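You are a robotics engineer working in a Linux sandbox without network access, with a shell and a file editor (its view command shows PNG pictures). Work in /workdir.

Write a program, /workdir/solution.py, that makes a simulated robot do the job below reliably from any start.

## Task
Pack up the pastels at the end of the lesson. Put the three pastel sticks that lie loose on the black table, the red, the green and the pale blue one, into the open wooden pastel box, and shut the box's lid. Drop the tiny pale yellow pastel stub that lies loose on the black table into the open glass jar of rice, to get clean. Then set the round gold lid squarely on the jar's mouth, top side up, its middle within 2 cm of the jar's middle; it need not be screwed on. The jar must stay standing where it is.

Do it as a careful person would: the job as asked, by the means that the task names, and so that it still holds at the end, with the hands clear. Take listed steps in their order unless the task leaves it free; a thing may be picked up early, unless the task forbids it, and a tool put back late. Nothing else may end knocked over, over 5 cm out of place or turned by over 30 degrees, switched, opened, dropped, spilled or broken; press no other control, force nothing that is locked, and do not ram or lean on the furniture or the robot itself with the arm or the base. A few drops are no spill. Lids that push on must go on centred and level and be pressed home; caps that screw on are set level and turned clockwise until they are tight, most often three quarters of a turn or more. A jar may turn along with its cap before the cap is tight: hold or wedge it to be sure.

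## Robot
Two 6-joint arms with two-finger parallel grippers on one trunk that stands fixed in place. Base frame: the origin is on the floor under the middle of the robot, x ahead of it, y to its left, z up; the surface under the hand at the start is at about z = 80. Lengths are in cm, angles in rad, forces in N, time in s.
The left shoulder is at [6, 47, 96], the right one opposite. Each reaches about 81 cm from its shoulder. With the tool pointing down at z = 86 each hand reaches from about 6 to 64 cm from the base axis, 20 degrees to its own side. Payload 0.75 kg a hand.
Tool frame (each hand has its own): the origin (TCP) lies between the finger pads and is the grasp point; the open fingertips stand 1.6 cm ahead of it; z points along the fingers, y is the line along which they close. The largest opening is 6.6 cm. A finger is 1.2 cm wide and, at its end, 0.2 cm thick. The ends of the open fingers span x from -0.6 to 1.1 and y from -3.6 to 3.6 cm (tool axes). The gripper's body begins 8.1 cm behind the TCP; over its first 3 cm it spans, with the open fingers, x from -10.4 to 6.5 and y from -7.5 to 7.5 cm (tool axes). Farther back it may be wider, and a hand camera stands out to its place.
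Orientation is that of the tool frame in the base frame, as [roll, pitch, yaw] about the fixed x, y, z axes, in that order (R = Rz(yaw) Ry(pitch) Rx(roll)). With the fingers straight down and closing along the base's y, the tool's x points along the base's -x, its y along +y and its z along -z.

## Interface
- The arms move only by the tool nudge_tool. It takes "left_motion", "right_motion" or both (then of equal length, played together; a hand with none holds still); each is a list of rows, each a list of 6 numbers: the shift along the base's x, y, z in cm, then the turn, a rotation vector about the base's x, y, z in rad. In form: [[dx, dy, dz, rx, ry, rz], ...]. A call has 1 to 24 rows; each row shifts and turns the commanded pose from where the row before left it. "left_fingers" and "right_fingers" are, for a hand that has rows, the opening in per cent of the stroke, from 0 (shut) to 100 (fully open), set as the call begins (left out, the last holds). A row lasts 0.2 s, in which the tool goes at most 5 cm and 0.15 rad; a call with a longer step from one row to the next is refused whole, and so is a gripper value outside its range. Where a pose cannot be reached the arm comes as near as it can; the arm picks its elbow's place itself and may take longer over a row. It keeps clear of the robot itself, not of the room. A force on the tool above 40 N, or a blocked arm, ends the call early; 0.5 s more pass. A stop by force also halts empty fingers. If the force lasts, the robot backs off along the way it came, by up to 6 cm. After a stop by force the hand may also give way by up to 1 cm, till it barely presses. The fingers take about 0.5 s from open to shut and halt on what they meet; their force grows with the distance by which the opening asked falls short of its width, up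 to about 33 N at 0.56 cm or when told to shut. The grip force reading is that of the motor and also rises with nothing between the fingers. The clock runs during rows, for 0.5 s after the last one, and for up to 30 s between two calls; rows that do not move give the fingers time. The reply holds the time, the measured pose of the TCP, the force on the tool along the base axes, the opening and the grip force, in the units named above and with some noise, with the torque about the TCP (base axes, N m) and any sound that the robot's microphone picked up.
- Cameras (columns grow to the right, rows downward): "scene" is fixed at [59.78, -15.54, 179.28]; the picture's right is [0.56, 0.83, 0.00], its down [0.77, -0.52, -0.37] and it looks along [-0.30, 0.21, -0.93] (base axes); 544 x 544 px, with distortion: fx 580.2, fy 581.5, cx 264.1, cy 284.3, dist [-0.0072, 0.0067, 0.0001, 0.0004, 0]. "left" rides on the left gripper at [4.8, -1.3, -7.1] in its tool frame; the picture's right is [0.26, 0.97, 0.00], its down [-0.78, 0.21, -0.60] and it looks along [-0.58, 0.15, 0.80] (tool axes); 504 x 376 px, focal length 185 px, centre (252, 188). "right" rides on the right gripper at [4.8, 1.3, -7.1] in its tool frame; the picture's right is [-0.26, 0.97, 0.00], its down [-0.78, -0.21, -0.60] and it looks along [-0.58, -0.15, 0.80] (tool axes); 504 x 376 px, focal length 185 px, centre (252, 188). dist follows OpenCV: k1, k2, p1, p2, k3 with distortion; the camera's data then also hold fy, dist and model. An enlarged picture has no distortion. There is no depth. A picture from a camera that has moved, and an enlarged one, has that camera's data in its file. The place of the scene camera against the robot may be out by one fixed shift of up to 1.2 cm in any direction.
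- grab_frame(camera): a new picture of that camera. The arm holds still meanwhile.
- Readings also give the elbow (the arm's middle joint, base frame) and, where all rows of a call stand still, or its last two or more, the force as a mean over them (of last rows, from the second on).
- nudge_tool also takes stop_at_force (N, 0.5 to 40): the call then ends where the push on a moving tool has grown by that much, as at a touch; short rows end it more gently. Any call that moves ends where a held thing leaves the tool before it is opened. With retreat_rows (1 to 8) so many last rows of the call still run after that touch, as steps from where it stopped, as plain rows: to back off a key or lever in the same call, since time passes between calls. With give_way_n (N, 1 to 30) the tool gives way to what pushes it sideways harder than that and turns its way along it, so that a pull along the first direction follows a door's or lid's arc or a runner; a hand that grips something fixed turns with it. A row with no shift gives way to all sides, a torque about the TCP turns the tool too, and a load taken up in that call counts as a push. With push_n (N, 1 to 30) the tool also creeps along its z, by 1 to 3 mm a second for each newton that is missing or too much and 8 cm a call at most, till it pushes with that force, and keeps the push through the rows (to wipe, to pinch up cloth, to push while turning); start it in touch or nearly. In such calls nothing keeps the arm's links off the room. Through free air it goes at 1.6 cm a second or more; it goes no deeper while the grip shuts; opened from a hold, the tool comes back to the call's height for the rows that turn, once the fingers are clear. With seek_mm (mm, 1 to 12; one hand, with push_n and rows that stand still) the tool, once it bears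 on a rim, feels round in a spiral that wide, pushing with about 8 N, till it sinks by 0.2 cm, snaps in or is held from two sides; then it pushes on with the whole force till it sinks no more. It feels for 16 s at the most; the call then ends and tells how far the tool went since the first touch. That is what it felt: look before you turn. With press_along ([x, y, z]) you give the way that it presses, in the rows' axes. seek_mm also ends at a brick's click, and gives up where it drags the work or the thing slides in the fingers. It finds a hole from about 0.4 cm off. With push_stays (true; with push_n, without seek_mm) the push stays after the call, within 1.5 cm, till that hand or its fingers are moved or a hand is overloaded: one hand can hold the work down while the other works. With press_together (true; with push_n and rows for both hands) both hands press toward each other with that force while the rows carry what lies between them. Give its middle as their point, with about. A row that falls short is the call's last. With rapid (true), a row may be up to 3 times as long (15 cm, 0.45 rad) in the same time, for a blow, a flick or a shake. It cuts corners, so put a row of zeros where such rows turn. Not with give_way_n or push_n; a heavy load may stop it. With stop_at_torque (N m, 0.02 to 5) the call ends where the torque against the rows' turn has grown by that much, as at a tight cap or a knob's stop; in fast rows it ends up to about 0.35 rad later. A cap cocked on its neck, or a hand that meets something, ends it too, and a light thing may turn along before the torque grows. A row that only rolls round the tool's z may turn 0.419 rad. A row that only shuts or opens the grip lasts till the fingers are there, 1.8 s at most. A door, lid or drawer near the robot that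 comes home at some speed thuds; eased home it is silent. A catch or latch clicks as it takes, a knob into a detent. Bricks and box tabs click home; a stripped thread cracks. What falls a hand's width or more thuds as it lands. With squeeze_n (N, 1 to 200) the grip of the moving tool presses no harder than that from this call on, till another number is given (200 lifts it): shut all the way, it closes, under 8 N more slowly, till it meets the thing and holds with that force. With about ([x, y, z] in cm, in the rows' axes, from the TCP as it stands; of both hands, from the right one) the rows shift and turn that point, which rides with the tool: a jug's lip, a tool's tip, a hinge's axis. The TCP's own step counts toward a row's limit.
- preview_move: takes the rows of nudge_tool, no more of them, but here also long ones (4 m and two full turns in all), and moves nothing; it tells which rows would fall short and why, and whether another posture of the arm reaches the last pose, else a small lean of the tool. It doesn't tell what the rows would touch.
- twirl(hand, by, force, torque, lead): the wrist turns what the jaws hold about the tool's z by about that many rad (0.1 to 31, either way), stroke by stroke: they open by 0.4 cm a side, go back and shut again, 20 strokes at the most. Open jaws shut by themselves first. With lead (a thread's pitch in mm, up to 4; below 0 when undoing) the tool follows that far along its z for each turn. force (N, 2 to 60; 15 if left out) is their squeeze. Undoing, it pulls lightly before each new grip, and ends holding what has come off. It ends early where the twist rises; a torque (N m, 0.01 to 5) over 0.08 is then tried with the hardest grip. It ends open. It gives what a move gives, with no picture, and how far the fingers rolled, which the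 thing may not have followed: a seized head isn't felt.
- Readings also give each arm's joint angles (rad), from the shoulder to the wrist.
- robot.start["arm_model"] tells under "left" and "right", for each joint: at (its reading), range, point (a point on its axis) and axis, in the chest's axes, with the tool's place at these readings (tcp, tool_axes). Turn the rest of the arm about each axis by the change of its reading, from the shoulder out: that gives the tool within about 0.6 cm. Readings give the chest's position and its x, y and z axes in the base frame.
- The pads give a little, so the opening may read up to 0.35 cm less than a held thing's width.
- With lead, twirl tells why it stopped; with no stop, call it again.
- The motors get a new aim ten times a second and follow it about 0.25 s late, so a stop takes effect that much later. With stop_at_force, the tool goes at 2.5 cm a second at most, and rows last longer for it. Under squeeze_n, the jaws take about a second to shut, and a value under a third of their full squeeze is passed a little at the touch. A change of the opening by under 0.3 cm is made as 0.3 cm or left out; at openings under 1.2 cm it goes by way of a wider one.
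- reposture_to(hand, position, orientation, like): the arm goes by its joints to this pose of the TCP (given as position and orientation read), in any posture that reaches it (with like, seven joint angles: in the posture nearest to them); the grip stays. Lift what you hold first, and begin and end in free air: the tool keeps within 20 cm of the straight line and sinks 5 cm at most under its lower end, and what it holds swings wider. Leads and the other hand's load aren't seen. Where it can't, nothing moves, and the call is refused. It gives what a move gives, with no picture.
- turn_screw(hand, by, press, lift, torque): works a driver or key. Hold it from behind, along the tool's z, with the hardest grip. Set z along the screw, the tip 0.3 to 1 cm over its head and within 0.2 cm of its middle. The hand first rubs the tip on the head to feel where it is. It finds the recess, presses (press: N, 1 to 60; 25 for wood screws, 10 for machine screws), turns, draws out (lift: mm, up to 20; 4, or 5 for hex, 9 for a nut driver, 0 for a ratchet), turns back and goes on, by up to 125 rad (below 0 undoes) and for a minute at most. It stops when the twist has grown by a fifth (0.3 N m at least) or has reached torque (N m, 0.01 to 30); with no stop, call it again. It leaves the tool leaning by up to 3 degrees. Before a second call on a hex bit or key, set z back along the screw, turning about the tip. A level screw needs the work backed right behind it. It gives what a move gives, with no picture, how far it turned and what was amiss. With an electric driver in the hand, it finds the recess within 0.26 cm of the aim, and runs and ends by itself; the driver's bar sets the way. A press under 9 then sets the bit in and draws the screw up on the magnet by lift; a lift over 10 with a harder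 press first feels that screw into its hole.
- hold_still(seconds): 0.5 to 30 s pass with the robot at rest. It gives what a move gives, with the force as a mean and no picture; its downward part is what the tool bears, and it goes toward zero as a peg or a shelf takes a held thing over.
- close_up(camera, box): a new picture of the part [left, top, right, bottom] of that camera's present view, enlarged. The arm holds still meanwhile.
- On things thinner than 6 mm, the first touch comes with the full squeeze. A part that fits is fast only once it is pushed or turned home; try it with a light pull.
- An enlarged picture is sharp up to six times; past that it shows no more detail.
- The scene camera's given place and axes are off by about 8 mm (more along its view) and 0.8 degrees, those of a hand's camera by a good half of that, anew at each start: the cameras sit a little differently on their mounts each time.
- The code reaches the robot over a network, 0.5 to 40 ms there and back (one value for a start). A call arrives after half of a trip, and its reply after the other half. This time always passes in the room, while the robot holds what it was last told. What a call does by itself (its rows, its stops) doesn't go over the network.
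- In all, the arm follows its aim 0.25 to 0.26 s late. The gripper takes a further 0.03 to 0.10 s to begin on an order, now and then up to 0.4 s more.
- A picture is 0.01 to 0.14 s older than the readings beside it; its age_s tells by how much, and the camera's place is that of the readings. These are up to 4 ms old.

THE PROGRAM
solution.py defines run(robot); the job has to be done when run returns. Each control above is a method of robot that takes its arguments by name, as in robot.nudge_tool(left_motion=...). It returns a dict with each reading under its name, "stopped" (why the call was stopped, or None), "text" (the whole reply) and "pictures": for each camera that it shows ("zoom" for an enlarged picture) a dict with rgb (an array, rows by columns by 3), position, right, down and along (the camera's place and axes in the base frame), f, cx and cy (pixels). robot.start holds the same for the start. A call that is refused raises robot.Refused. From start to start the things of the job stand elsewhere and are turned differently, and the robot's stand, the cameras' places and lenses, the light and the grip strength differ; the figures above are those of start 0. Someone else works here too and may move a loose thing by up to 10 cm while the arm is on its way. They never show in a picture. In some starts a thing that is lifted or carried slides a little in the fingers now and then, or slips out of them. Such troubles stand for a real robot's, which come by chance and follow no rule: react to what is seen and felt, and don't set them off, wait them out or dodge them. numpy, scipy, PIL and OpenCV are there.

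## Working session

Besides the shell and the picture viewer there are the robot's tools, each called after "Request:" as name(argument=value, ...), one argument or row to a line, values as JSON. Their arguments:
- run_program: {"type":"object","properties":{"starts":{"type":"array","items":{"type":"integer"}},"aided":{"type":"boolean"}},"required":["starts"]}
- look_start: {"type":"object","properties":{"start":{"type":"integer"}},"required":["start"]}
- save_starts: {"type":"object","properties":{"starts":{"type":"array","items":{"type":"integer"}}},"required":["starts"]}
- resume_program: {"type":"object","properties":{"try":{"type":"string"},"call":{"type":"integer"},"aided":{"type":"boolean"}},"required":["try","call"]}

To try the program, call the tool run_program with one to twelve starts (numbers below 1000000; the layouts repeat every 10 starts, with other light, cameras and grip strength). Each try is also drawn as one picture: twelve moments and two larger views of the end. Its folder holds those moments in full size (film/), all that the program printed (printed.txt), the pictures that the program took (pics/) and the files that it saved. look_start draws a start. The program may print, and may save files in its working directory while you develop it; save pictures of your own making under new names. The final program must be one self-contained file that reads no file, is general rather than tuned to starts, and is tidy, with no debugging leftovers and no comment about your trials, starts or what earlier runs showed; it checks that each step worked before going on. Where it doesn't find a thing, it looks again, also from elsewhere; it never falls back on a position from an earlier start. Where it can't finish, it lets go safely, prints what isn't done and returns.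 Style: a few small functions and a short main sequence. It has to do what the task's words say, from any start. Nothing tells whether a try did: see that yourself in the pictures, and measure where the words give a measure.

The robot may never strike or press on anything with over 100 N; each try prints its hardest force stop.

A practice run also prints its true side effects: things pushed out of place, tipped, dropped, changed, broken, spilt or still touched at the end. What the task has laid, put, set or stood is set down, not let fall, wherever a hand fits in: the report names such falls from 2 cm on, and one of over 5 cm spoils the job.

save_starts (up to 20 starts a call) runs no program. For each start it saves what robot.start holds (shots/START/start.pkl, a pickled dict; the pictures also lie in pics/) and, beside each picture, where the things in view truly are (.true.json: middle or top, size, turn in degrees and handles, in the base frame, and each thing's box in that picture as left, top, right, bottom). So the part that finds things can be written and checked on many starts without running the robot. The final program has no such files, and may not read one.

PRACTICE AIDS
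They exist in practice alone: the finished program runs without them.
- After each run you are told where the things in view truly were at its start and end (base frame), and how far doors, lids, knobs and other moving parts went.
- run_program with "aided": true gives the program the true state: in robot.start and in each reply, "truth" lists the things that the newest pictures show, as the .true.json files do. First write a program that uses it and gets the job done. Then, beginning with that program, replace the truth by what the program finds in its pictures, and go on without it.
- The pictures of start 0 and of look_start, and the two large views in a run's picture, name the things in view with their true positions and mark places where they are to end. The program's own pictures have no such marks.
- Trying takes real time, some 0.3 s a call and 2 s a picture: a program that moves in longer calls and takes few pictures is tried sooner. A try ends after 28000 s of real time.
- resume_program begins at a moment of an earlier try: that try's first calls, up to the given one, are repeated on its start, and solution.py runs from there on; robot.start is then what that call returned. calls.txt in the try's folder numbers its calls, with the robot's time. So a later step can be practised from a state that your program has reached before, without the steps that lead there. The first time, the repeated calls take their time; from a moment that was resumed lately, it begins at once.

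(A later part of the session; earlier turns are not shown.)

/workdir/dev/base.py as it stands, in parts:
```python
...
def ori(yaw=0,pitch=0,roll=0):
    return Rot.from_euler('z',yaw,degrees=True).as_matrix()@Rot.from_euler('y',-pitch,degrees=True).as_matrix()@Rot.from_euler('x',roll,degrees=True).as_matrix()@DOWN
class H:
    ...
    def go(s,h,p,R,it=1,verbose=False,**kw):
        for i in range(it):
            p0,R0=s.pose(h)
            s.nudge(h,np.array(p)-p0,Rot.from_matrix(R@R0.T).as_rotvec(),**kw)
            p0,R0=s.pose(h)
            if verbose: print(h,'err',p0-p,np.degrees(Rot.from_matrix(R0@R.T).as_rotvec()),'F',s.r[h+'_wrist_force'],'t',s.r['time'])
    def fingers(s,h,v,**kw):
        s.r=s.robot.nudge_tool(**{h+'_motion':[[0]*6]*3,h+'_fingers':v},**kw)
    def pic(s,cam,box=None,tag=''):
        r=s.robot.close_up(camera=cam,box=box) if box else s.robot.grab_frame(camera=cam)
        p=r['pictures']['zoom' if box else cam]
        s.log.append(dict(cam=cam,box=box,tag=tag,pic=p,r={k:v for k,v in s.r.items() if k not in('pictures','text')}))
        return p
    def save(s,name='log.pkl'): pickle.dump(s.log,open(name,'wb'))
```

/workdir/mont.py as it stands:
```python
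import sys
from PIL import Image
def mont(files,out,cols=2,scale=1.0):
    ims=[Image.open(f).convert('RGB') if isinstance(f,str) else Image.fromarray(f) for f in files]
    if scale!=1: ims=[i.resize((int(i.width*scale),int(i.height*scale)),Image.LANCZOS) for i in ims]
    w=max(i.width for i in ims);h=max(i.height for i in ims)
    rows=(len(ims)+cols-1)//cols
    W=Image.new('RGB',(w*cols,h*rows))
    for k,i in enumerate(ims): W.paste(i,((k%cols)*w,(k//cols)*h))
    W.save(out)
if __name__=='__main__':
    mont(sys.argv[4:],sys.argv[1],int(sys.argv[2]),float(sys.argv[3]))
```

Request:
run_program(
  starts=[0],
  aided=true,
)

```text
start 0: the program ran to its end; ended at 84 s after 116 calls; force stops 0; side effects: none; picture: runs/004_start0/film.png
truly, at the start (base frame, cm): scarlet pastel middle [36.9, 20.1, 80.6], turned 109.0 degrees; wooden pastel box middle [40.0, 2.0, 81.1], turned -90.0 degrees; leaf green pastel middle [41.2, 33.3, 80.6], turned 87.0 degrees; sky blue pastel middle [28.1, 11.0, 80.7], turned 174.0 degrees; pastel box lid middle [51.9, 2.0, 90.5], turned to 104.0 degrees (shut 0.0, open 104.0); butter pastel stub middle [34.0, -20.4, 80.7], turned -31.0 degrees; rice jar middle [42.6, -19.3, 86.4], turned -21.0 degrees; jar lid middle [40.0, -31.0, 80.7], turned -90.0 degrees; lemon pastel middle [35.7, 9.4, 81.5], turned 3.0 degrees; gold pastel middle [36.3, 5.5, 81.4], turned 2.0 degrees; white pastel middle [36.0, 12.9, 81.5], turned -1.0 degrees; ochre pastel middle [36.0, 2.1, 81.5], turned -1.0 degrees; rose pastel middle [35.8, -8.9, 81.4], turned 1.0 degrees; crimson pastel middle [36.0, -5.2, 81.4], turned 0.0 degrees; cobalt pastel middle [43.8, 9.2, 81.4], turned 2.0 degrees; turquoise pastel middle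 [44.1, 5.6, 81.4], turned -2.0 degrees
truly, at the end (base frame, cm): scarlet pastel middle [36.9, 20.1, 80.6], turned 109.0 degrees; wooden pastel box middle [40.0, 2.0, 81.1], turned -90.0 degrees; leaf green pastel middle [41.2, 33.3, 80.6], turned 87.0 degrees; sky blue pastel middle [28.1, 11.0, 80.7], turned 174.0 degrees; pastel box lid middle [51.9, 2.0, 90.5], turned to 104.0 degrees (shut 0.0, open 104.0); butter pastel stub middle [34.0, -20.4, 80.7], turned -31.0 degrees; rice jar middle [42.6, -19.3, 86.4], turned -21.0 degrees; jar lid middle [40.0, -31.0, 80.7], turned -90.0 degrees; rose pastel middle [35.8, -8.9, 81.4], turned 1.0 degrees; ash grey pastel middle [44.1, -8.9, 81.4], turned 2.0 degrees; umber pastel middle [44.1, -5.4, 81.5], turned 3.0 degrees; crimson pastel middle [36.0, -5.2, 81.4], turned 0.0 degrees; oak moulding sample middle [53.0, -19.5, 80.5], turned 108.0 degrees; graphite stick middle [52.1, -24.1, 80.3], turned 122.0 degrees; pine green pastel middle [44.2, -1.6, 81.4], turned -2.0 degrees; walnut moulding sample middle [57.6, -19.9, 80.5], turned 108.0 degrees
truly, parts that move: pastel box lid turns from 0 (shut) to 104 (open) degrees: 104 at the start, 104 to 104 on the way, 104 at the end
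5
left err [ -2.08 -20.5   11.23] [  7.63  12.27 -59.33] F [14.7, -23.0, 3.3] t 45.2
left err [ -1.92 -20.17  11.12] [  7.16  11.91 -58.98] F [15.9, -22.6, 4.4] t 45.9
left err [ -1.92 -19.86  10.95] [  7.03  11.63 -58.7 ] F [15.4, -22.2, 3.1] t 46.6
[0.949, 0.555, 0.0, 1.065, -0.003, 1.487, 3.06]
[32, -34, 92]
right err [ 0.   -0.09  0.44] [ 0.49 -0.69  0.09] F [2.5, -0.5, 8.1] t 63.8
right err [-0.04  0.02 -0.13] [ 0.02 -0.11  0.03] F [-0.2, -2.2, 4.6] t 64.5
right err [-0.05  0.   -0.25] [-0.09  0.06  0.03] F [-4.7, -3.2, 1.9] t 65.2
right err [-0.19 -0.05 -0.23] [-0.32  0.4  -0.02] F [-6.5, -3.6, -3.3] t 66.0
[0.466, -0.099, 0.0, 2.183, -0.002, 1.068, 0.466]
[36, -33, 86]
right err [-0.42 -0.07  0.12] [-0.44  0.57  0.04] F [-12.8, -5.4, 0.5] t 67.1
right err [ 0.07  0.02 -0.09] [0.09 0.23 0.09] F [-12.3, -5.8, 2.3] t 67.8
right err [ 0.28  0.1  -0.09] [ 0.38 -0.52  0.09] F [1.9, 1.2, 3.0] t 68.5
right err [ 0.21 -0.06 -0.1 ] [-0.09 -0.23 -0.49] F [-0.8, -0.6, -2.0] t 69.2
[0.433, 0.138, 0.0, 2.119, -0.003, 0.881, 0.443]
[36, -33, 84]
right err [ 0.17 -0.01  0.7 ] [ 0.21 -0.4  -0.21] F [3.4, 1.6, 8.1] t 70.0
right err [ 0.08  0.06 -0.06] [ 0.09 -0.4   0.09] F [4.5, 0.8, 7.1] t 70.7
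right err [-0.19  0.03 -0.19] [-0.09  0.4   0.61] F [-5.3, -1.7, 2.1] t 71.4
right err [-0.17 -0.02 -0.2 ] [-0.03  0.4   0.21] F [-0.6, 0.1, 2.3] t 72.1
[0.436, 0.183, 0.0, 2.147, 0.005, 0.82, 0.429]
[36, -33, 90]
right err [-0.28 -0.27 -1.2 ] [-1.19  1.73 -0.31] F [-0.9, -0.5, -11.7] t 74.4
right err [ 0.01 -0.04 -0.04] [-0.55  0.38 -0.2 ] F [-0.7, -0.3, -10.8] t 75.1
right err [0.1  0.09 0.27] [ 0.   -0.24  0.09] F [5.6, 3.3, -4.6] t 75.9
right err [0.26 0.26 0.28] [ 0.49 -0.62  0.21] F [15.5, 6.7, -0.9] t 76.6
[0.438, 0.049, 0.0, 2.061, 0.003, 1.018, 1.48]
[38, -20, 104]
right err [ 0.11 -0.26  0.47] [ 1.07  0.51 -0.78] F [-15.1, -12.8, -8.6] t 79.0
right err [-0.05  0.12  0.4 ] [0.66 0.12 0.21] F [-3.5, -3.1, 2.0] t 79.7
right err [0.06 0.07 0.18] [ 0.04 -0.52  0.32] F [3.3, 2.0, 8.4] t 80.4
right err [-0.01  0.13 -0.06] [-0.09 -0.    0.09] F [1.2, 1.8, 7.5] t 81.1
[0.703, 0.206, 0.0, 1.374, 0.0, 1.564, 0.702]
[40, -19, 98]
right err [-0.16 -0.02 -0.03] [-0.09  0.11 -0.21] F [2.4, 3.0, 7.2] t 82.2
right err [-0.04 -0.02 -0.25] [-0.09  0.23  0.32] F [-1.0, -0.1, 5.3] t 82.9
right err [-0.04 -0.1  -0.34] [-0.21  0.4  -0.09] F [-7.3, -6.8, -1.5] t 83.8
right err [-0.01 -0.1  -0.33] [-0.21  0.34 -0.21] F [-9.4, -7.8, -5.0] t 84.5
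[0.688, 0.302, 0.0, 1.445, 0.0, 1.401, 0.691]
```

```bash
cd /workdir; ls runs/004_start0; head -75 runs/004_start0/printed.txt
```

```text
calls.txt
film
film.png
log.pkl
pics
printed.txt
solution.py
left err [0.16 0.07 0.7 ] [-0.43  0.23 -0.03] F [9.6, -3.0, 6.5] t 3.4
right err [0.27 0.05 0.46] [ 0.61  0.11 -0.09] F [10.4, 3.9, 7.1] t 6.5
[36, 25, 92]
left err [-0.65  0.53 -0.04] [-0.03  0.11  0.21] F [-10.8, 7.9, -0.7] t 9.6
left err [ 0.16 -0.16 -0.06] [ 0.2  -0.4  -0.26] F [-10.8, 9.1, -2.2] t 10.3
left err [ 0.11 -0.16 -0.08] [ 0.03 -0.   -0.32] F [-6.5, 3.1, -1.2] t 11.0
left err [ 0.11 -0.15 -0.09] [-0.03  0.   -0.09] F [5.0, -4.6, 1.1] t 11.7
[0.634, 0.148, 0.0, 1.868, 0.0, 1.127, 0.632]
[36, 25, 86]
left err [ 0.08 -0.12  0.62] [-0.38 -0.52  0.09] F [1.1, -1.3, 6.6] t 12.8
left err [-0.02  0.06 -0.08] [-0.02  0.11  0.09] F [0.6, 0.1, 5.2] t 13.6
left err [-0.02  0.09 -0.1 ] [0.09 0.11 0.09] F [-1.3, 0.7, 4.0] t 14.3
left err [-0.03  0.1  -0.11] [0.09 0.11 0.09] F [-0.6, 0.4, 4.5] t 15.0
[0.632, 0.244, 0.0, 1.962, 0.0, 0.939, 0.632]
[36, 25, 84]
left err [ 0.17 -0.07  0.34] [-0.09 -0.23  0.09] F [2.7, -0.5, 5.8] t 15.7
left err [-0.03  0.06 -0.08] [-0.09 -0.11  0.09] F [2.7, -1.2, 6.1] t 16.4
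left err [-0.11  0.09 -0.16] [0.02 0.   0.03] F [-4.1, 3.8, 3.5] t 17.1
left err [-0.2   0.15 -0.18] [0.21 0.34 0.03] F [-10.0, 9.3, 1.1] t 17.9
[0.632, 0.284, 0.0, 1.984, 0.0, 0.878, 0.632]
[34, 2, 92]
left err [ 0.18  0.07 -0.34] [ 0.48  0.45 -0.19] F [-9.2, 18.6, -3.3] t 20.4
left err [ 0.14 -0.14 -0.28] [ 0.36 -0.01 -0.11] F [0.1, 1.8, 1.1] t 21.1
left err [ 0.   -0.04 -0.71] [ 0.48  0.22 -0.19] F [6.9, -14.8, 2.4] t 21.8
left err [-0.13  0.11 -0.73] [0.86 0.39 0.32] F [2.4, -3.9, -4.5] t 22.5
[1.103, 0.585, 0.0, 1.227, -0.248, 1.237, 1.175]
[34, 2, 88]
left err [-0.03 -0.12  1.35] [-1.19 -0.59 -0.12] F [4.8, -9.5, 3.6] t 23.4
left err [-0.03  0.01  0.68] [-0.86 -0.41 -0.14] F [-3.9, 6.7, 2.6] t 24.2
left err [-0.05  0.14 -0.16] [ 0.09  0.1  -0.07] F [-8.6, 16.3, -0.4] t 25.1
left err [-0.01  0.05 -0.12] [0.31 0.1  0.11] F [-9.4, 18.8, -0.2] t 25.8
[1.101, 0.614, 0.0, 1.292, -0.257, 1.133, 1.197]
[34, 2, 98]
left err [ 0.04 -0.24 -0.14] [ 1.37 -0.5  -0.3 ] F [-14.3, 24.0, -7.6] t 29.1
left err [ 0.07 -0.15 -0.93] [1.2  0.61 0.4 ] F [10.1, -18.8, 5.9] t 29.8
left err [ 0.06 -0.07 -0.95] [0.8  0.61 0.11] F [16.4, -26.6, 4.3] t 30.6
left err [ 0.05 -0.01 -0.16] [-0.    0.15  0.1 ] F [13.0, -20.6, 2.4] t 31.4
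[1.012, 0.661, 0.0, 0.85, 0.003, 1.63, 2.585]
[34, 2, 98]
left err [0.06 0.25 0.12] [  1.03  -0.35 -63.03] F [-2.0, 4.5, -8.7] t 33.0
left err [0.1  0.22 0.28] [  0.9   -0.55 -63.02] F [-0.1, -0.5, -5.1] t 33.7
left err [0.11 0.21 0.31] [  0.9   -0.55 -63.02] F [-1.5, 0.3, -5.3] t 34.4
left err [0.21 0.25 0.43] [  0.84  -0.66 -62.91] F [-1.8, 3.0, -5.2] t 35.1
[1.016, 0.649, 0.0, 0.85, -0.017, 1.637, 3.058]
[40, 2, 92]
left err [-5.78  0.25  6.46] [  9.09  12.78 -62.17] F [-0.4, -0.8, -4.6] t 35.9
left err [-5.65  0.3   6.48] [  9.04  12.6  -62.11] F [8.5, -13.1, 2.9] t 36.6
left err [-5.56  0.33  6.48] [  9.01  12.62 -61.89] F [-0.7, -0.8, -3.7] t 37.3
left err [-5.33  0.35  6.27] [  8.51  12.56 -61.66] F [13.3, -23.3, 5.3] t 38.0
[1.005, 0.649, 0.0, 0.857, -0.014, 1.621, 3.061]
[42, 2, 87]
left err [-7.18  0.42 11.27] [  8.5   12.57 -61.55] F [11.6, -19.4, 3.7] t 38.7
left err [-7.13  0.45 11.28] [  8.36  12.37 -61.44] F [12.1, -19.6, 4.7] t 39.4
left err [-7.01  0.53 11.27] [  8.36  12.37 -61.44] F [12.4, -19.2, 4.4] t 40.1
left err [-6.95  0.48 11.1 ] [  8.22  12.17 -61.28] F [12.0, -18.9, 4.3] t 40.9
[0.997, 0.648, 0.0, 0.866, -0.012, 1.609, 3.061]
[38, 25, 92]
left err [ -2.77 -22.23   5.57] [  8.49  12.7  -60.97] F [16.5, -26.1, 5.9] t 41.6
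left err [ -2.61 -21.81   5.53] [  8.07  12.45 -60.61] F [14.7, -23.2, 3.9] t 42.3
left err [ -2.41 -21.51   5.46] [  8.01  12.41 -60.39] F [16.7, -24.6, 4.1] t 43.0
left err [ -2.41 -21.21   5.48] [  7.97  12.15 -60.21] F [16.2, -23.7, 4.3] t 43.7
[0.974, 0.604, 0.0, 0.963, -0.01, 1.553, 3.058]
[38, 25, 86]
left err [ -2.19 -20.79  11.32] [  7.63  11.93 -59.73] F [10.2, -15.2, 0.4] t 44.5
left err [ -2.08 -20.5   11.23] [  7.63  12.27 -59.33] F [14.7, -23.0, 3.3] t 45.2
left err [ -1.92 -20.17  11.12] [  7.16  11.91 -58.98] F [15.9, -22.6, 4.4] t 45.9
left err [ -1.92 -19.86  10.95] [  7.03  11.63 -58.7 ] F [15.4, -22.2, 3.1] t 46.6
[0.949, 0.555, 0.0, 1.065, -0.003, 1.487, 3.06]
[32, -34, 92]
right err [ 0.   -0.09  0.44] [ 0.49 -0.69  0.09] F [2.5, -0.5, 8.1] t 63.8
right err [-0.04  0.02 -0.13] [ 0.02 -0.11  0.03] F [-0.2, -2.2, 4.6] t 64.5
right err [-0.05  0.   -0.25] [-0.09  0.06  0.03] F [-4.7, -3.2, 1.9] t 65.2
right err [-0.19 -0.05 -0.23] [-0.32  0.4  -0.02] F [-6.5, -3.6, -3.3] t 66.0
[0.466, -0.099, 0.0, 2.183, -0.002, 1.068, 0.466]
[36, -33, 86]
```

```bash
cd /workdir; cat > dev/vis.py <<'EOF'
import numpy as np, cv2, pickle
from scipy.spatial.transform import Rotation as Rot
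np.set_printoptions(precision=2,suppress=True,linewidth=150)
class Cam:
    def __init__(s,p):
        s.rgb=p['rgb']; s.p=np.array(p['position'],float)
        R=np.array([p['right'],p['down'],p['along']],float).T
        u,_,vt=np.linalg.svd(R); s.R=u@vt
        s.K=np.array([[p['f'],0,p['cx']],[0,p.get('fy',p['f']),p['cy']],[0,0,1.]])
    def proj(s,X):
        c=(np.asarray(X,float)-s.p)@s.R
        z=np.where(c[...,2:]>0.1,c[...,2:],1e-6)
        return (c[...,:2]/z)*[s.K[0,0],s.K[1,1]]+s.K[:2,2]
    def ray(s,uv):
        uv=np.asarray(uv,float)
        d=np.concatenate([(uv-s.K[:2,2])/[s.K[0,0],s.K[1,1]],np.ones(uv.shape[:-1]+(1,))],-1)
        return d@s.R.T
    def hit(s,uv,z):
        d=s.ray(uv); return s.p+d*((z-s.p[2])/d[...,2:])
    def top(s,x0,y0,nx,ny,res,z=80,img=None):
        X,Y=np.meshgrid(x0+res*np.arange(nx),y0+res*np.arange(ny),indexing='ij')
        uv=(s.proj(np.dstack([X,Y,np.full_like(X,z)]))-0.5).astype(np.float32)
        img=s.rgb if img is None else img
        h,w=img.shape[:2]
        ok=(uv[...,0]>=0)&(uv[...,0]<=w-1)&(uv[...,1]>=0)&(uv[...,1]<=h-1)
        return cv2.remap(img,uv[...,0],uv[...,1],cv2.INTER_LINEAR),ok
EOF
python3 - <<'EOF'
import sys; sys.path.insert(0,'dev')
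from vis import *
from mont import mont
from PIL import Image
L=pickle.load(open('runs/004_start0/log.pkl','rb'))
res=0.07; nx,ny=int(45/res),int(95/res)
M=np.zeros((nx,ny,3),np.uint8)
for e in L:
    if e['tag']=='tile':
        t,ok=Cam(e['pic']).top(18,-45,nx,ny,res); M[ok]=t[ok]
Image.fromarray(M).save('pics/a.png')
mont([e['pic']['rgb'] for e in L if e['tag']=='left'][:6]+[e['pic']['rgb'] for e in L if e['tag']=='right'],'pics/b.png',3)
EOF
```

```text
(no output)
```

View /workdir/pics/a.png

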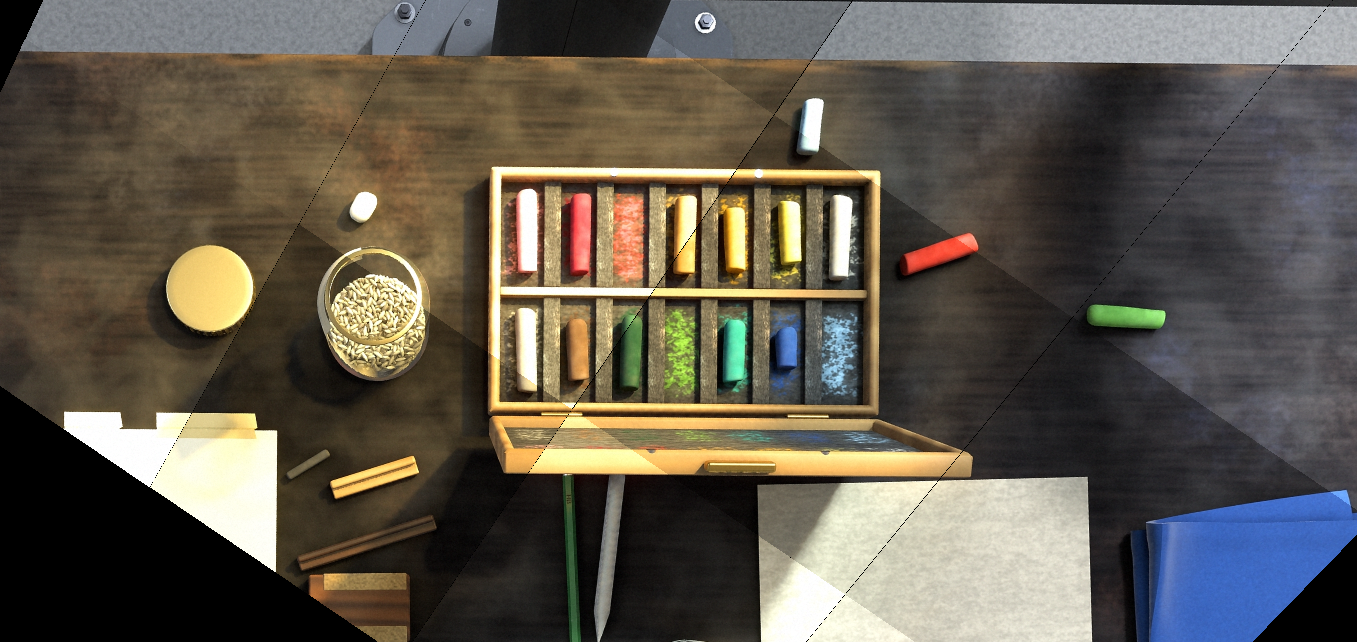

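View /workdir/pics/b.png

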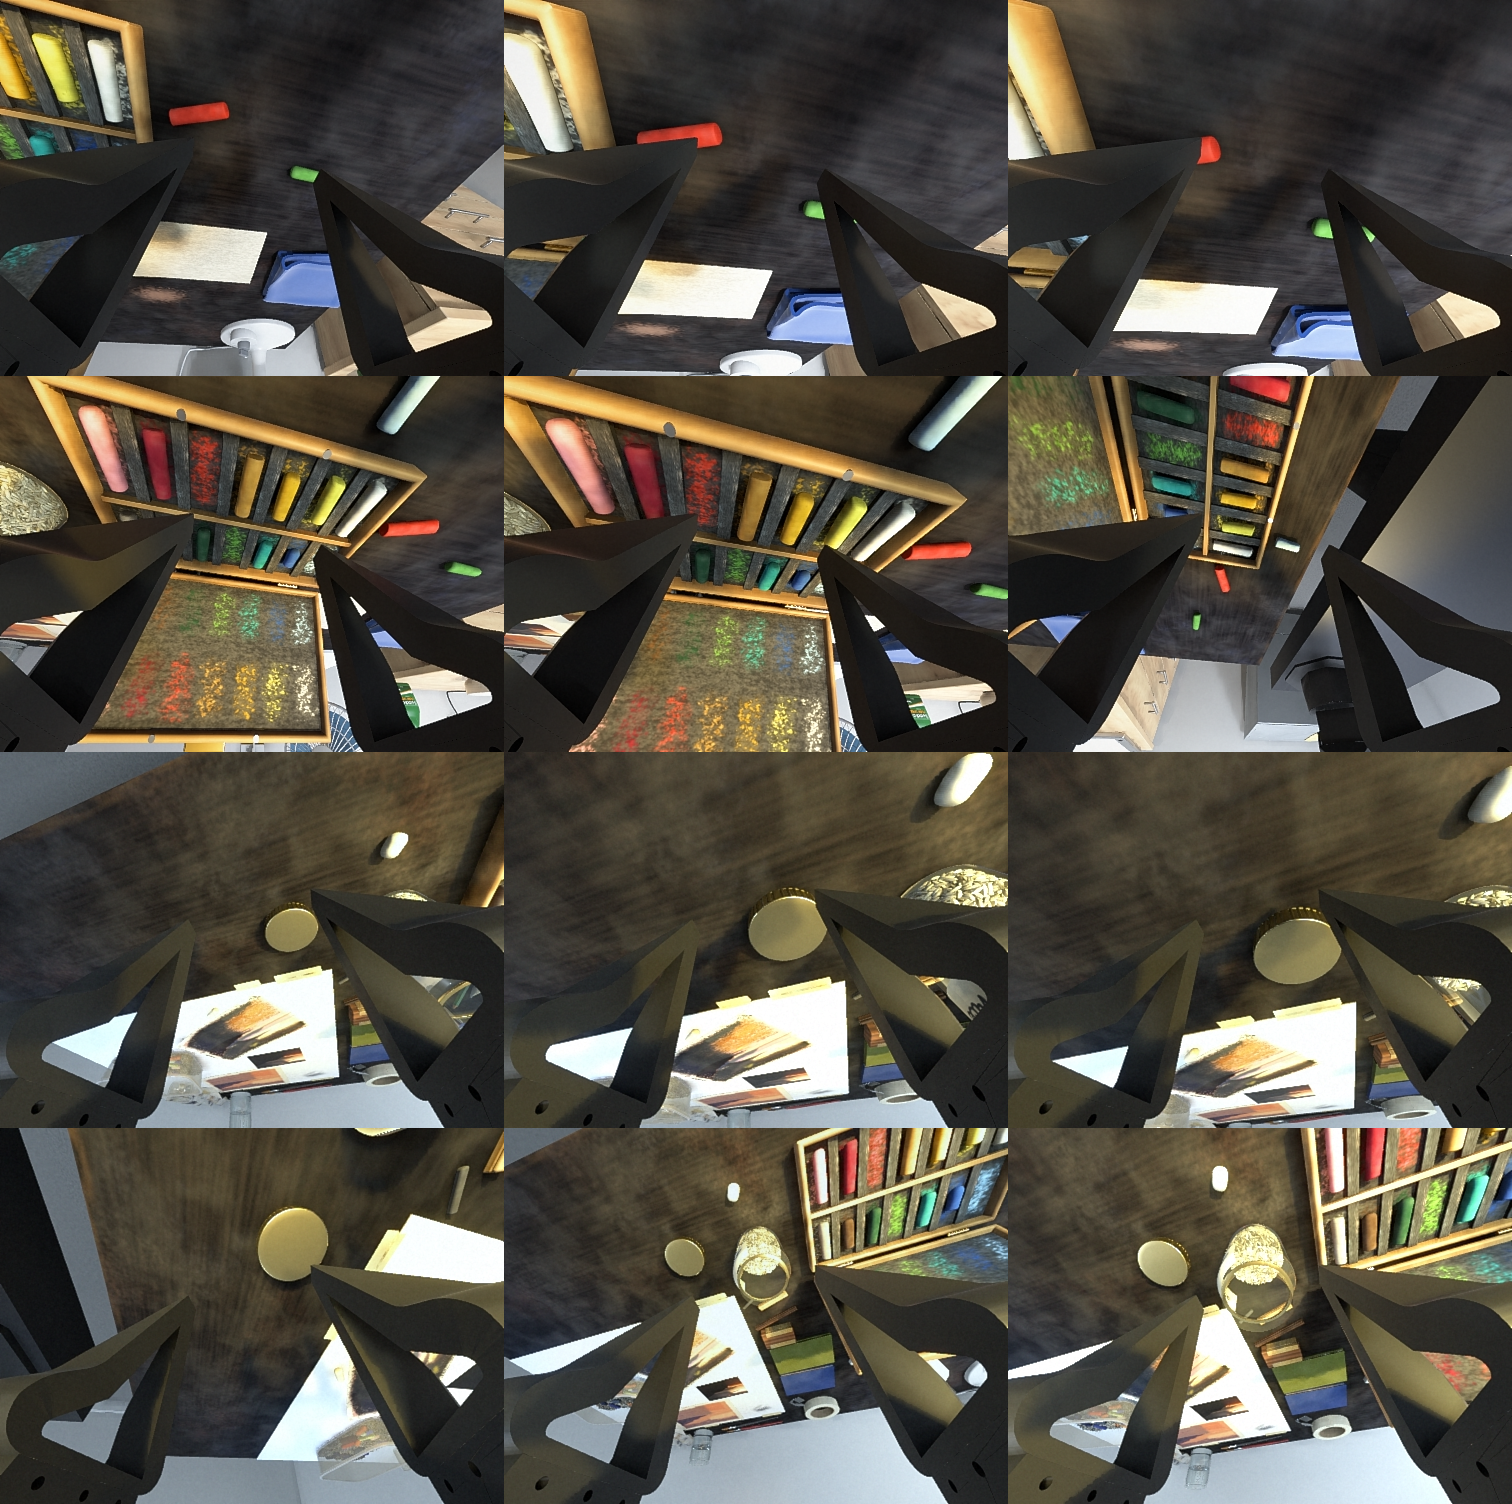

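```bash
cd /workdir; cat > dev/reg.py <<'EOF'
from vis import *
from scipy.optimize import least_squares
import copy,time
RES=0.08
def detail(grey,ok,s1=1.0,s2=7):
    g=np.log(grey.astype(np.float32)+12); m=ok.astype(np.float32)
    def bl(a,s): return cv2.GaussianBlur(a*m,(0,0),s)/(cv2.GaussianBlur(m,(0,0),s)+1e-4)
    d=bl(g,s1)-bl(g,s2)
    d=d/np.sqrt(bl(d*d,s2)+1e-4)
    return d*m
def buildmap(tiles,x0=15,y0=-55,nx=int(55/RES),ny=int(115/RES)):
    M=np.zeros((nx,ny),np.float32); W=np.zeros((nx,ny),np.float32)
    for c in tiles:
        t,ok=c.top(x0,y0,nx,ny,RES,img=cv2.GaussianBlur(cv2.cvtColor(c.rgb,cv2.COLOR_RGB2GRAY).astype(np.float32),(0,0),0.7))
        M+=detail(t,ok); W+=ok
    return dict(M=M/np.maximum(W,1),x0=x0,y0=y0)
def fingermask(side,shape=(376,504)):
    m=np.ones(shape,np.uint8)
    poly=np.array([[0,145],[200,132],[325,165],[504,240],[504,376],[0,376]])
    if side=='right': poly[:,0]=504-poly[:,0]
    cv2.fillPoly(m,[poly],0); return m
def register(cam,mp,side,verbose=False):
    cam=copy.copy(cam)
    grey=cv2.cvtColor(cam.rgb,cv2.COLOR_RGB2GRAY).astype(np.float32); fm=fingermask(side).astype(np.float32)
    for it,(half,search) in enumerate([(24,44),(20,12),(16,4)]):
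        n=400
        i0=int((cam.p[0]-mp['x0'])/RES)-n//2; j0=int((cam.p[1]-mp['y0'])/RES)-n//2
        x0=mp['x0']+i0*RES; y0=mp['y0']+j0*RES
        t,ok=cam.top(x0,y0,n,n,RES,img=np.dstack([grey,fm])); ok&=t[...,1]>0.99
        D=detail(t[...,0],ok)
        Mp=np.pad(mp['M'],n)[i0+n-search:i0+2*n+search,j0+n-search:j0+2*n+search]
        A=[];B=[];S=[]
        for i in range(half,n-half,half):
            for j in range(half,n-half,half):
                if ok[i-half:i+half,j-half:j+half].mean()<0.85: continue
                r=cv2.matchTemplate(Mp[i-half:i+half+2*search,j-half:j+half+2*search],D[i-half:i+half,j-half:j+half],cv2.TM_CCOEFF_NORMED)
                a,b=np.unravel_index(r.argmax(),r.shape)
                if r[a,b]<0.35 or min(a,b)==0 or max(a,b)==2*search: continue
                da=0.5*(r[a-1,b]-r[a+1,b])/(r[a-1,b]-2*r[a,b]+r[a+1,b]); db=0.5*(r[a,b-1]-r[a,b+1])/(r[a,b-1]-2*r[a,b]+r[a,b+1])
                A.append([x0+(i-.5)*RES,y0+(j-.5)*RES,80]); B.append([x0+(i-.5+a+da-search)*RES,y0+(j-.5+b+db-search)*RES,80]); S.append(r[a,b])
        A=np.array(A);B=np.array(B)
        if len(A)<8: return None
        Hm,inl=cv2.findHomography(A[:,:2],B[:,:2],cv2.RANSAC,0.25 if it==0 else 0.12,maxIters=5000); inl=inl.ravel()>0
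        uv=cam.proj(A[inl]); R0,p0=cam.R,cam.p
        def f(v):
            cam.R=Rot.from_rotvec(v[:3]).as_matrix()@R0; cam.p=p0+v[3:]
            return (cam.hit(uv,80)-B[inl])[:,:2].ravel()
        r=least_squares(f,np.zeros(6),loss='soft_l1',f_scale=0.04); e=f(r.x)
        if verbose: print('   it',it,len(A),inl.sum(),'score',np.median(S).round(2),'rms',e.std().round(3))
    cov=np.linalg.inv(r.jac.T@r.jac)*e.var()
    cam.sd=np.sqrt(np.diag(cov)); cam.n=inl.sum()
    return cam
EOF
python3 - <<'EOF'
import sys; sys.path.insert(0,'dev')
from reg import *
L=pickle.load(open('runs/004_start0/log.pkl','rb'))
mp=buildmap([Cam(e['pic']) for e in L if e['tag']=='tile'])
for e in L:
    if e['tag'] in('left','right'):
        s=e['tag']; c=Cam(e['pic']); t=time.time(); c2=register(c,mp,s,True)
        if c2 is None: print('fail'); continue
        p=np.array(e['r'][s+'_position']); dR=c2.R@c.R.T
        tcp=c2.p+dR@(p-c.p)
        print(s,p,'rot',np.degrees(Rot.from_matrix(dR).as_rotvec()),'dtcp',tcp-p,'dcam',c2.p-c.p,'sd',np.degrees(c2.sd[:3]),c2.sd[3:],round(time.time()-t,2))
EOF
```

```text
   it 0 65 44 score 0.81 rms 0.099
   it 1 87 57 score 0.84 rms 0.024
   it 2 115 108 score 0.9 rms 0.027
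left [36.11 24.85 91.91] rot [ 1.08  0.76 -2.87] dtcp [-0.7   0.36 -0.51] dcam [-0.67  0.47 -0.47] sd [0.1  0.12 0.03] [0.04 0.03 0.02] 0.18
   it 0 39 30 score 0.81 rms 0.023
   it 1 53 45 score 0.89 rms 0.015
   it 2 83 79 score 0.9 rms 0.025
left [35.97 25.1  85.89] rot [ 0.75  0.84 -2.9 ] dtcp [-0.66  0.38 -0.37] dcam [-0.62  0.54 -0.31] sd [0.08 0.12 0.03] [0.03 0.02 0.02] 0.12
   it 0 32 28 score 0.79 rms 0.019
   it 1 41 38 score 0.89 rms 0.012
   it 2 68 68 score 0.88 rms 0.021
left [35.8  25.15 83.82] rot [ 0.95  1.04 -2.89] dtcp [-0.65  0.37 -0.4 ] dcam [-0.59  0.49 -0.33] sd [0.06 0.12 0.03] [0.02 0.01 0.01] 0.11
   it 0 65 28 score 0.75 rms 0.099
   it 1 76 30 score 0.77 rms 0.064
   it 2 77 33 score 0.83 rms 0.047
left [33.87  2.11 91.27] rot [ 3.54 -4.69 -1.68] dtcp [-2.05  0.72 -1.62] dcam [-2.52  0.59 -2.27] sd [0.31 0.7  0.15] [0.17 0.1  0.09] 0.17
   it 0 51 21 score 0.69 rms 0.117
   it 1 61 25 score 0.72 rms 0.074
   it 2 49 31 score 0.76 rms 0.055
left [33.99  2.05 87.88] rot [  1.72 -12.36  -2.18] dtcp [-2.64  1.1  -1.47] dcam [-3.72  1.23 -3.05] sd [0.25 0.76 0.23] [0.14 0.09 0.1 ] 0.15
   it 0 98 62 score 0.84 rms 0.098
   it 1 118 86 score 0.9 rms 0.086
   it 2 162 129 score 0.94 rms 0.094
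left [34.05  1.99 97.84] rot [ 0.42  4.51 -2.11] dtcp [ 0.06  1.51 -1.81] dcam [ 0.42  1.41 -1.96] sd [0.65 0.47 0.16] [0.2  0.27 0.09] 0.19
   it 0 106 76 score 0.86 rms 0.087
   it 1 141 100 score 0.92 rms 0.063
   it 2 196 153 score 0.94 rms 0.062
left [34.21  2.25 98.43] rot [-1.27  2.63 -1.77] dtcp [-0.45  2.04 -1.32] dcam [-0.25  2.1  -1.39] sd [0.19 0.29 0.06] [0.12 0.09 0.05] 0.21
   it 0 107 83 score 0.86 rms 0.092
   it 1 144 92 score 0.92 rms 0.073
   it 2 197 143 score 0.94 rms 0.061
left [34.67  2.35 98.27] rot [-1.32  3.14 -1.75] dtcp [-0.33  2.06 -1.42] dcam [-0.06  2.13 -1.52] sd [0.19 0.25 0.06] [0.11 0.08 0.05] 0.21
   it 0 111 82 score 0.86 rms 0.089
   it 1 146 98 score 0.91 rms 0.07
   it 2 194 148 score 0.94 rms 0.07
left [35.05  2.48 98.1 ] rot [-1.39  3.3  -1.7 ] dtcp [-0.3   2.07 -1.48] dcam [-0.    2.14 -1.58] sd [0.2  0.24 0.06] [0.1  0.09 0.04] 0.21
   it 0 110 86 score 0.85 rms 0.087
   it 1 141 98 score 0.92 rms 0.08
   it 2 191 129 score 0.94 rms 0.048
left [35.59  3.79 97.48] rot [-1.16  2.87 -1.8 ] dtcp [-0.39  1.94 -1.3 ] dcam [-0.15  1.98 -1.39] sd [0.13 0.19 0.04] [0.08 0.06 0.04] 0.21
   it 0 107 80 score 0.84 rms 0.091
   it 1 137 68 score 0.91 rms 0.066
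   it 2 163 107 score 0.92 rms 0.085
left [36.08  5.14 96.95] rot [-0.39  4.1  -1.76] dtcp [-0.18  1.75 -1.62] dcam [ 0.22  1.69 -1.85] sd [0.59 0.35 0.15] [0.14 0.24 0.07] 0.2
   it 0 68 64 score 0.85 rms 0.03
   it 1 109 102 score 0.93 rms 0.016
   it 2 169 166 score 0.94 rms 0.019
right [ 31.81 -34.05  91.77] rot [ 1.59 -1.66 -3.05] dtcp [-1.56  1.6  -0.04] dcam [-1.7   1.66 -0.14] sd [0.03 0.07 0.01] [0.02 0.01 0.01] 0.16
   it 0 43 36 score 0.86 rms 0.024
   it 1 67 58 score 0.94 rms 0.018
   it 2 103 98 score 0.95 rms 0.016
right [ 36.21 -33.06  85.9 ] rot [ 1.44 -1.59 -3.18] dtcp [-1.52  1.54  0.01] dcam [-1.65  1.64 -0.1 ] sd [0.03 0.07 0.01] [0.02 0.01 0.01] 0.12
   it 0 32 31 score 0.86 rms 0.022
   it 1 51 48 score 0.94 rms 0.012
   it 2 77 77 score 0.95 rms 0.018
right [ 35.83 -33.02  83.8 ] rot [ 1.41 -1.5  -3.05] dtcp [-1.52  1.5   0.01] dcam [-1.64  1.59 -0.08] sd [0.03 0.11 0.02] [0.02 0.01 0.01] 0.11
   it 0 72 56 score 0.86 rms 0.039
   it 1 95 81 score 0.93 rms 0.022
   it 2 138 132 score 0.93 rms 0.02
right [ 36.26 -32.74  90.28] rot [ 1.36 -1.7  -3.03] dtcp [-1.48  1.49  0.02] dcam [-1.45  1.4   0.09] sd [0.06 0.04 0.01] [0.01 0.02 0.01] 0.16
   it 0 115 75 score 0.83 rms 0.092
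   it 1 156 79 score 0.89 rms 0.037
   it 2 170 145 score 0.91 rms 0.028
right [ 37.99 -19.87 103.94] rot [ 1.95 -1.24 -2.79] dtcp [-1.61  1.49 -0.16] dcam [-1.7   1.49 -0.22] sd [0.1  0.1  0.02] [0.05 0.06 0.02] 0.23
   it 0 94 59 score 0.82 rms 0.092
   it 1 122 61 score 0.86 rms 0.031
   it 2 119 108 score 0.91 rms 0.029
right [ 39.99 -19.1   97.67] rot [ 1.67 -1.63 -2.85] dtcp [-1.75  1.6  -0.12] dcam [-1.88  1.64 -0.22] sd [0.12 0.15 0.03] [0.07 0.05 0.02] 0.22
```

```bash
cd /workdir; python3 - <<'EOF'
import sys; sys.path.insert(0,'dev')
from reg import *
from PIL import Image
L=pickle.load(open('runs/004_start0/log.pkl','rb'))
res=0.025; x0,y0=29,-12; nx,ny=int(21/res),int(32/res)
M=np.zeros((nx,ny,3),np.uint8)
for e in L:
    if e['tag']=='tile':
        t,ok=Cam(e['pic']).top(x0,y0,nx,ny,res,z=82.2); M[ok]=t[ok]
for x in range(x0,x0+21): cv2.line(M,(0,int((x-x0)/res)),(14,int((x-x0)/res)),(0,255,255)); cv2.putText(M,str(x),(16,int((x-x0)/res)+4),0,0.4,(0,255,255))
for y in range(y0,y0+32): cv2.line(M,(int((y-y0)/res),0),(int((y-y0)/res),14),(0,255,255)); cv2.putText(M,str(y),(int((y-y0)/res)-6,26),0,0.4,(0,255,255))
Image.fromarray(M).save('pics/a.png')
from mont import mont
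mont([e['pic']['rgb'] for e in L if e['tag']=='fingz'],'pics/b.png',2)
print([e['r']['left_grip_width'] for e in L if e['tag']=='fingz'])
EOF
```

```text
[6.59, 3.99, 1.99, 0.0]
```

View /workdir/pics/a.png

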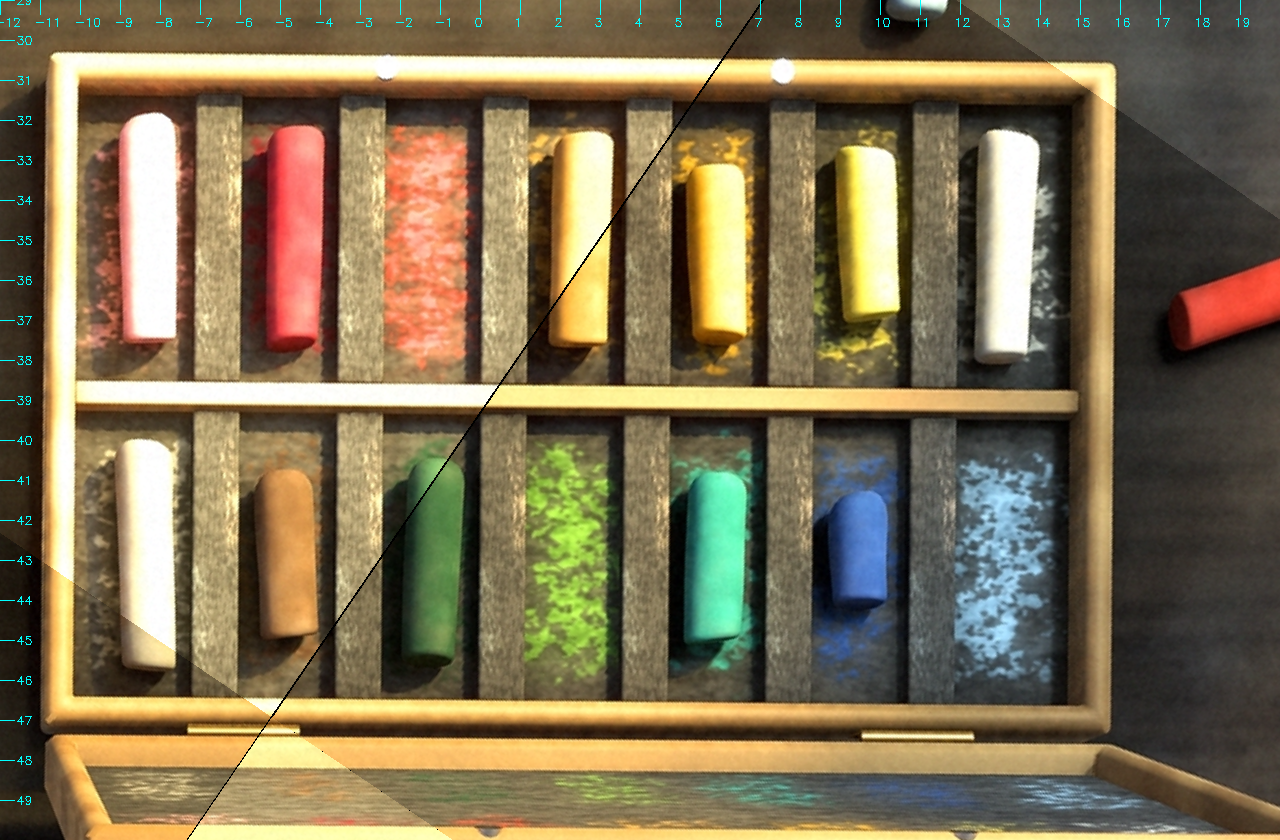

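View /workdir/pics/b.png

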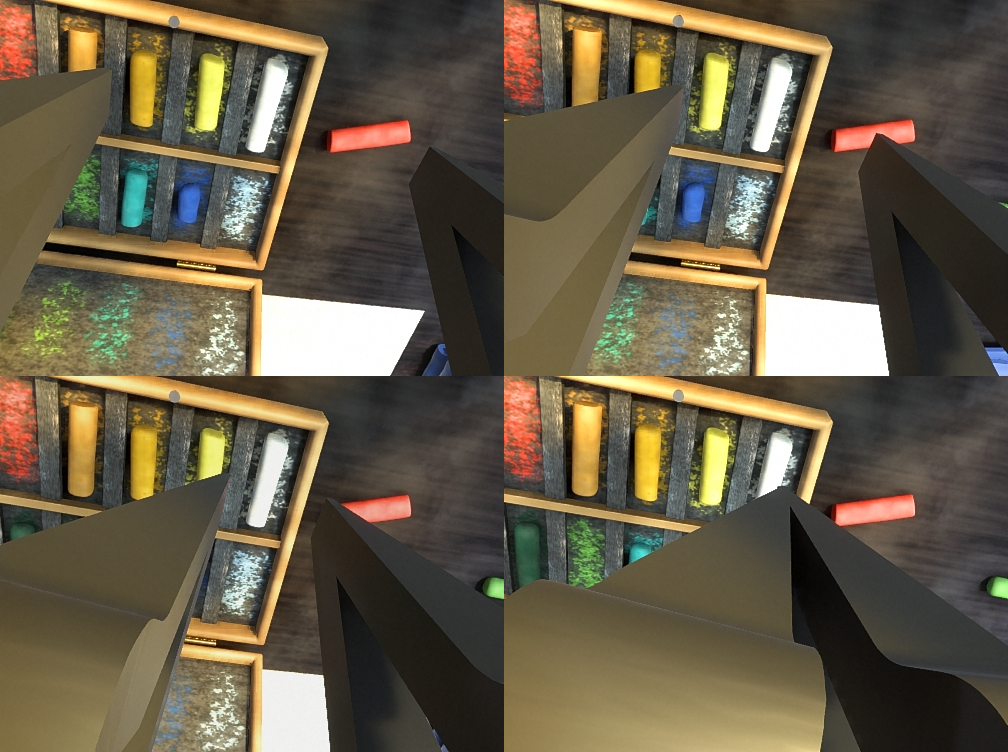

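```bash
cd /workdir; cat > dev/p2.py <<'EOF'
def zoomat(h,P,half):
    p=h.robot.start['pictures']['scene']; c=np.array(P)-p['position']
    u=p['cx']+p['f']*(c@p['right'])/(c@p['along']); v=p['cy']+p['f']*(c@p['down'])/(c@p['along'])
    u=np.clip(u,half,544-half); v=np.clip(v,half,544-half)
    return h.pic('scene',[int(u-half),int(v-half),int(u+half),int(v+half)],tag='shape')
def run(robot):
    h=H(robot)
    h.go('right',[24,-42,110],ori())
    h.go('left',[40,15,118],ori())
    P=np.array([48,8,116.]); C=robot.start['pictures']['scene']['position']
    v=(C-P)/np.linalg.norm(C-P)
    z=np.array([0.75,-0.66,0]); z-=v*(z@v); z/=np.linalg.norm(z)
    for x in (-v,np.cross(v,z),v):
        R=np.array([x,np.cross(z,x),z]).T
        h.r=robot.reposture_to(hand='left',position=list(P),orientation=list(Rot.from_matrix(R).as_euler('xyz')))
        print(h.r['text'][:400])
        for f in (100,30):
            h.fingers('left',f)
            zoomat(h,P-9*z,130); zoomat(h,P-2*z,50)
    h.save()
EOF
cat dev/base.py dev/p2.py > solution.py
```

```text
(no output)
```

Request:
run_program(
  starts=[0],
  aided=true,
)

```text
start 0: the program ran to its end; ended at 19 s after 23 calls; force stops 0; side effects: none; picture: runs/005_start0/film.png
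truly, at the start (base frame, cm): scarlet pastel middle [36.9, 20.1, 80.6], turned 109.0 degrees; wooden pastel box middle [40.0, 2.0, 81.1], turned -90.0 degrees; leaf green pastel middle [41.2, 33.3, 80.6], turned 87.0 degrees; sky blue pastel middle [28.1, 11.0, 80.7], turned 174.0 degrees; pastel box lid middle [51.9, 2.0, 90.5], turned to 104.0 degrees (shut 0.0, open 104.0); butter pastel stub middle [34.0, -20.4, 80.7], turned -31.0 degrees; rice jar middle [42.6, -19.3, 86.4], turned -21.0 degrees; jar lid middle [40.0, -31.0, 80.7], turned -90.0 degrees; lemon pastel middle [35.7, 9.4, 81.5], turned 3.0 degrees; gold pastel middle [36.3, 5.5, 81.4], turned 2.0 degrees; white pastel middle [36.0, 12.9, 81.5], turned -1.0 degrees; ochre pastel middle [36.0, 2.1, 81.5], turned -1.0 degrees; rose pastel middle [35.8, -8.9, 81.4], turned 1.0 degrees; crimson pastel middle [36.0, -5.2, 81.4], turned 0.0 degrees; cobalt pastel middle [43.8, 9.2, 81.4], turned 2.0 degrees; turquoise pastel middle [44.1, 5.6, 81.4], turned -2.0 degrees
truly, at the end (base frame, cm): scarlet pastel middle [36.9, 20.1, 80.6], turned 109.0 degrees; wooden pastel box middle [40.0, 2.0, 81.1], turned -90.0 degrees; leaf green pastel middle [41.2, 33.3, 80.6], turned 87.0 degrees; sky blue pastel middle [28.1, 11.0, 80.7], turned 174.0 degrees; pastel box lid middle [51.9, 2.0, 90.5], turned to 104.0 degrees (shut 0.0, open 104.0); butter pastel stub middle [34.0, -20.4, 80.7], turned -31.0 degrees; rice jar middle [42.6, -19.3, 86.4], turned -21.0 degrees; jar lid middle [40.0, -31.0, 80.7], turned -90.0 degrees; fixative pump middle [67.0, 2.5, 99.6], slid to -0.0 (shut 0.0, open 0.6); turquoise pastel middle [44.1, 5.6, 81.4], turned -2.0 degrees; cobalt pastel middle [43.8, 9.2, 81.4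], turned 2.0 degrees; fixative bottle middle [67.0, 2.5, 89.0], turned -90.0 degrees; pine green pastel middle [44.2, -1.6, 81.4], turned -2.0 degrees; gold pastel middle [36.3, 5.5, 81.4], turned 2.0 degrees; lemon pastel middle [35.7, 9.4, 81.5], turned 3.0 degrees; umber pastel middle [44.1, -5.4, 81.5], turned 3.0 degrees
truly, parts that move: pastel box lid turns from 0 (shut) to 104 (open) degrees: 104 at the start, 104 to 104 on the way, 104 at the end; fixative pump slides from 0 (shut) to 6 (open) mm: -0 at the start, -0 to -0 on the way, -0 at the end
time: 7.5
left_position: [48.47, 7.42, 113.46]
left_orientation: [2.77, 1.131, 2.075]
left_wrist_force: [13.1, -15.1, 4.6]
left_moment: [0.2, 0.26, 0.12]
left_grip_width: 6.59
left_finger_force: 0.2
left_joint angles: [0.792, 0.138, 0.0, 1.55, -0.405, 0.318, 0.269]
left_elbow: [12.99, 39.9, 124.89]
right_position: [24.13, -41.98, 110.52]
right_orientation: [3.126, -0.007, -3.141]
right_wrist_force
time: 12.0
left_position: [48.45, 7.51, 113.49]
left_orientation: [1.981, -0.157, 0.839]
left_wrist_force: [11.4, -15.5, 2.5]
left_moment: [0.27, 0.19, 0.08]
left_grip_width: 2.02
left_finger_force: 0.0
left_joint angles: [0.789, 0.134, 0.0, 1.555, -0.394, 0.311, -1.316]
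left_elbow: [12.99, 39.9, 124.89]
right_position: [24.07, -42.01, 110.46]
right_orientation: [3.128, -0.009, -3.141]
right_wrist
time: 16.5
left_position: [48.5, 7.59, 113.63]
left_orientation: [-2.775, -1.138, -1.058]
left_wrist_force: [8.5, -9.7, -0.3]
left_moment: [-0.11, 0.08, 0.05]
left_grip_width: 1.97
left_finger_force: 0.0
left_joint angles: [0.789, 0.133, 0.0, 1.555, -0.41, 0.311, -2.862]
left_elbow: [13.01, 40.01, 124.91]
right_position: [24.03, -42.03, 110.45]
right_orientation: [3.128, -0.009, -3.141]
right_wris
```

```bash
cd /workdir; python3 - <<'EOF'
import sys; sys.path.insert(0,'dev')
from reg import *
from mont import mont
L=pickle.load(open('runs/005_start0/log.pkl','rb'))
def view(e,ax,lo,hi,zlo,zhi,res):
    c=Cam(e['pic']); p=np.array(e['r']['left_position']); R=Rot.from_euler('xyz',e['r']['left_orientation']).as_matrix()
    a,z=np.meshgrid(np.arange(lo,hi,res),np.arange(zlo,zhi,res))
    X=p+a[...,None]*R[:,ax]+z[...,None]*R[:,2]
    uv=(c.proj(X)-.5).astype(np.float32)
    im=cv2.remap(c.rgb,uv[...,0],uv[...,1],cv2.INTER_CUBIC)
    im=(255*(im/255.)**0.6).astype(np.uint8)
    st=2 if res>0.03 else 1
    for k in range(lo,hi,st):
        for j in range(zlo,zhi,st): cv2.circle(im,(int((k-lo)/res),int((j-zlo)/res)),1,(255,0,0) if k and j else (0,255,0),-1)
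        cv2.putText(im,str(k),(int((k-lo)/res)-6,10),0,0.35,(255,255,0))
    for j in range(zlo,zhi,st): cv2.putText(im,str(j),(0,int((j-zlo)/res)+4),0,0.35,(255,255,0))
    return im
mont([view(L[0],1,-14,14,-24,4,0.05),view(L[4],0,-14,14,-24,4,0.05),view(L[8],1,-14,14,-24,4,0.05),view(L[3],1,-6,6,-8,4,0.0215),view(L[7],0,-6,6,-8,4,0.0215),view(L[11],1,-6,6,-8,4,0.0215)],'pics/a.png',3,0.9)
EOF
```

```text
(no output)
```

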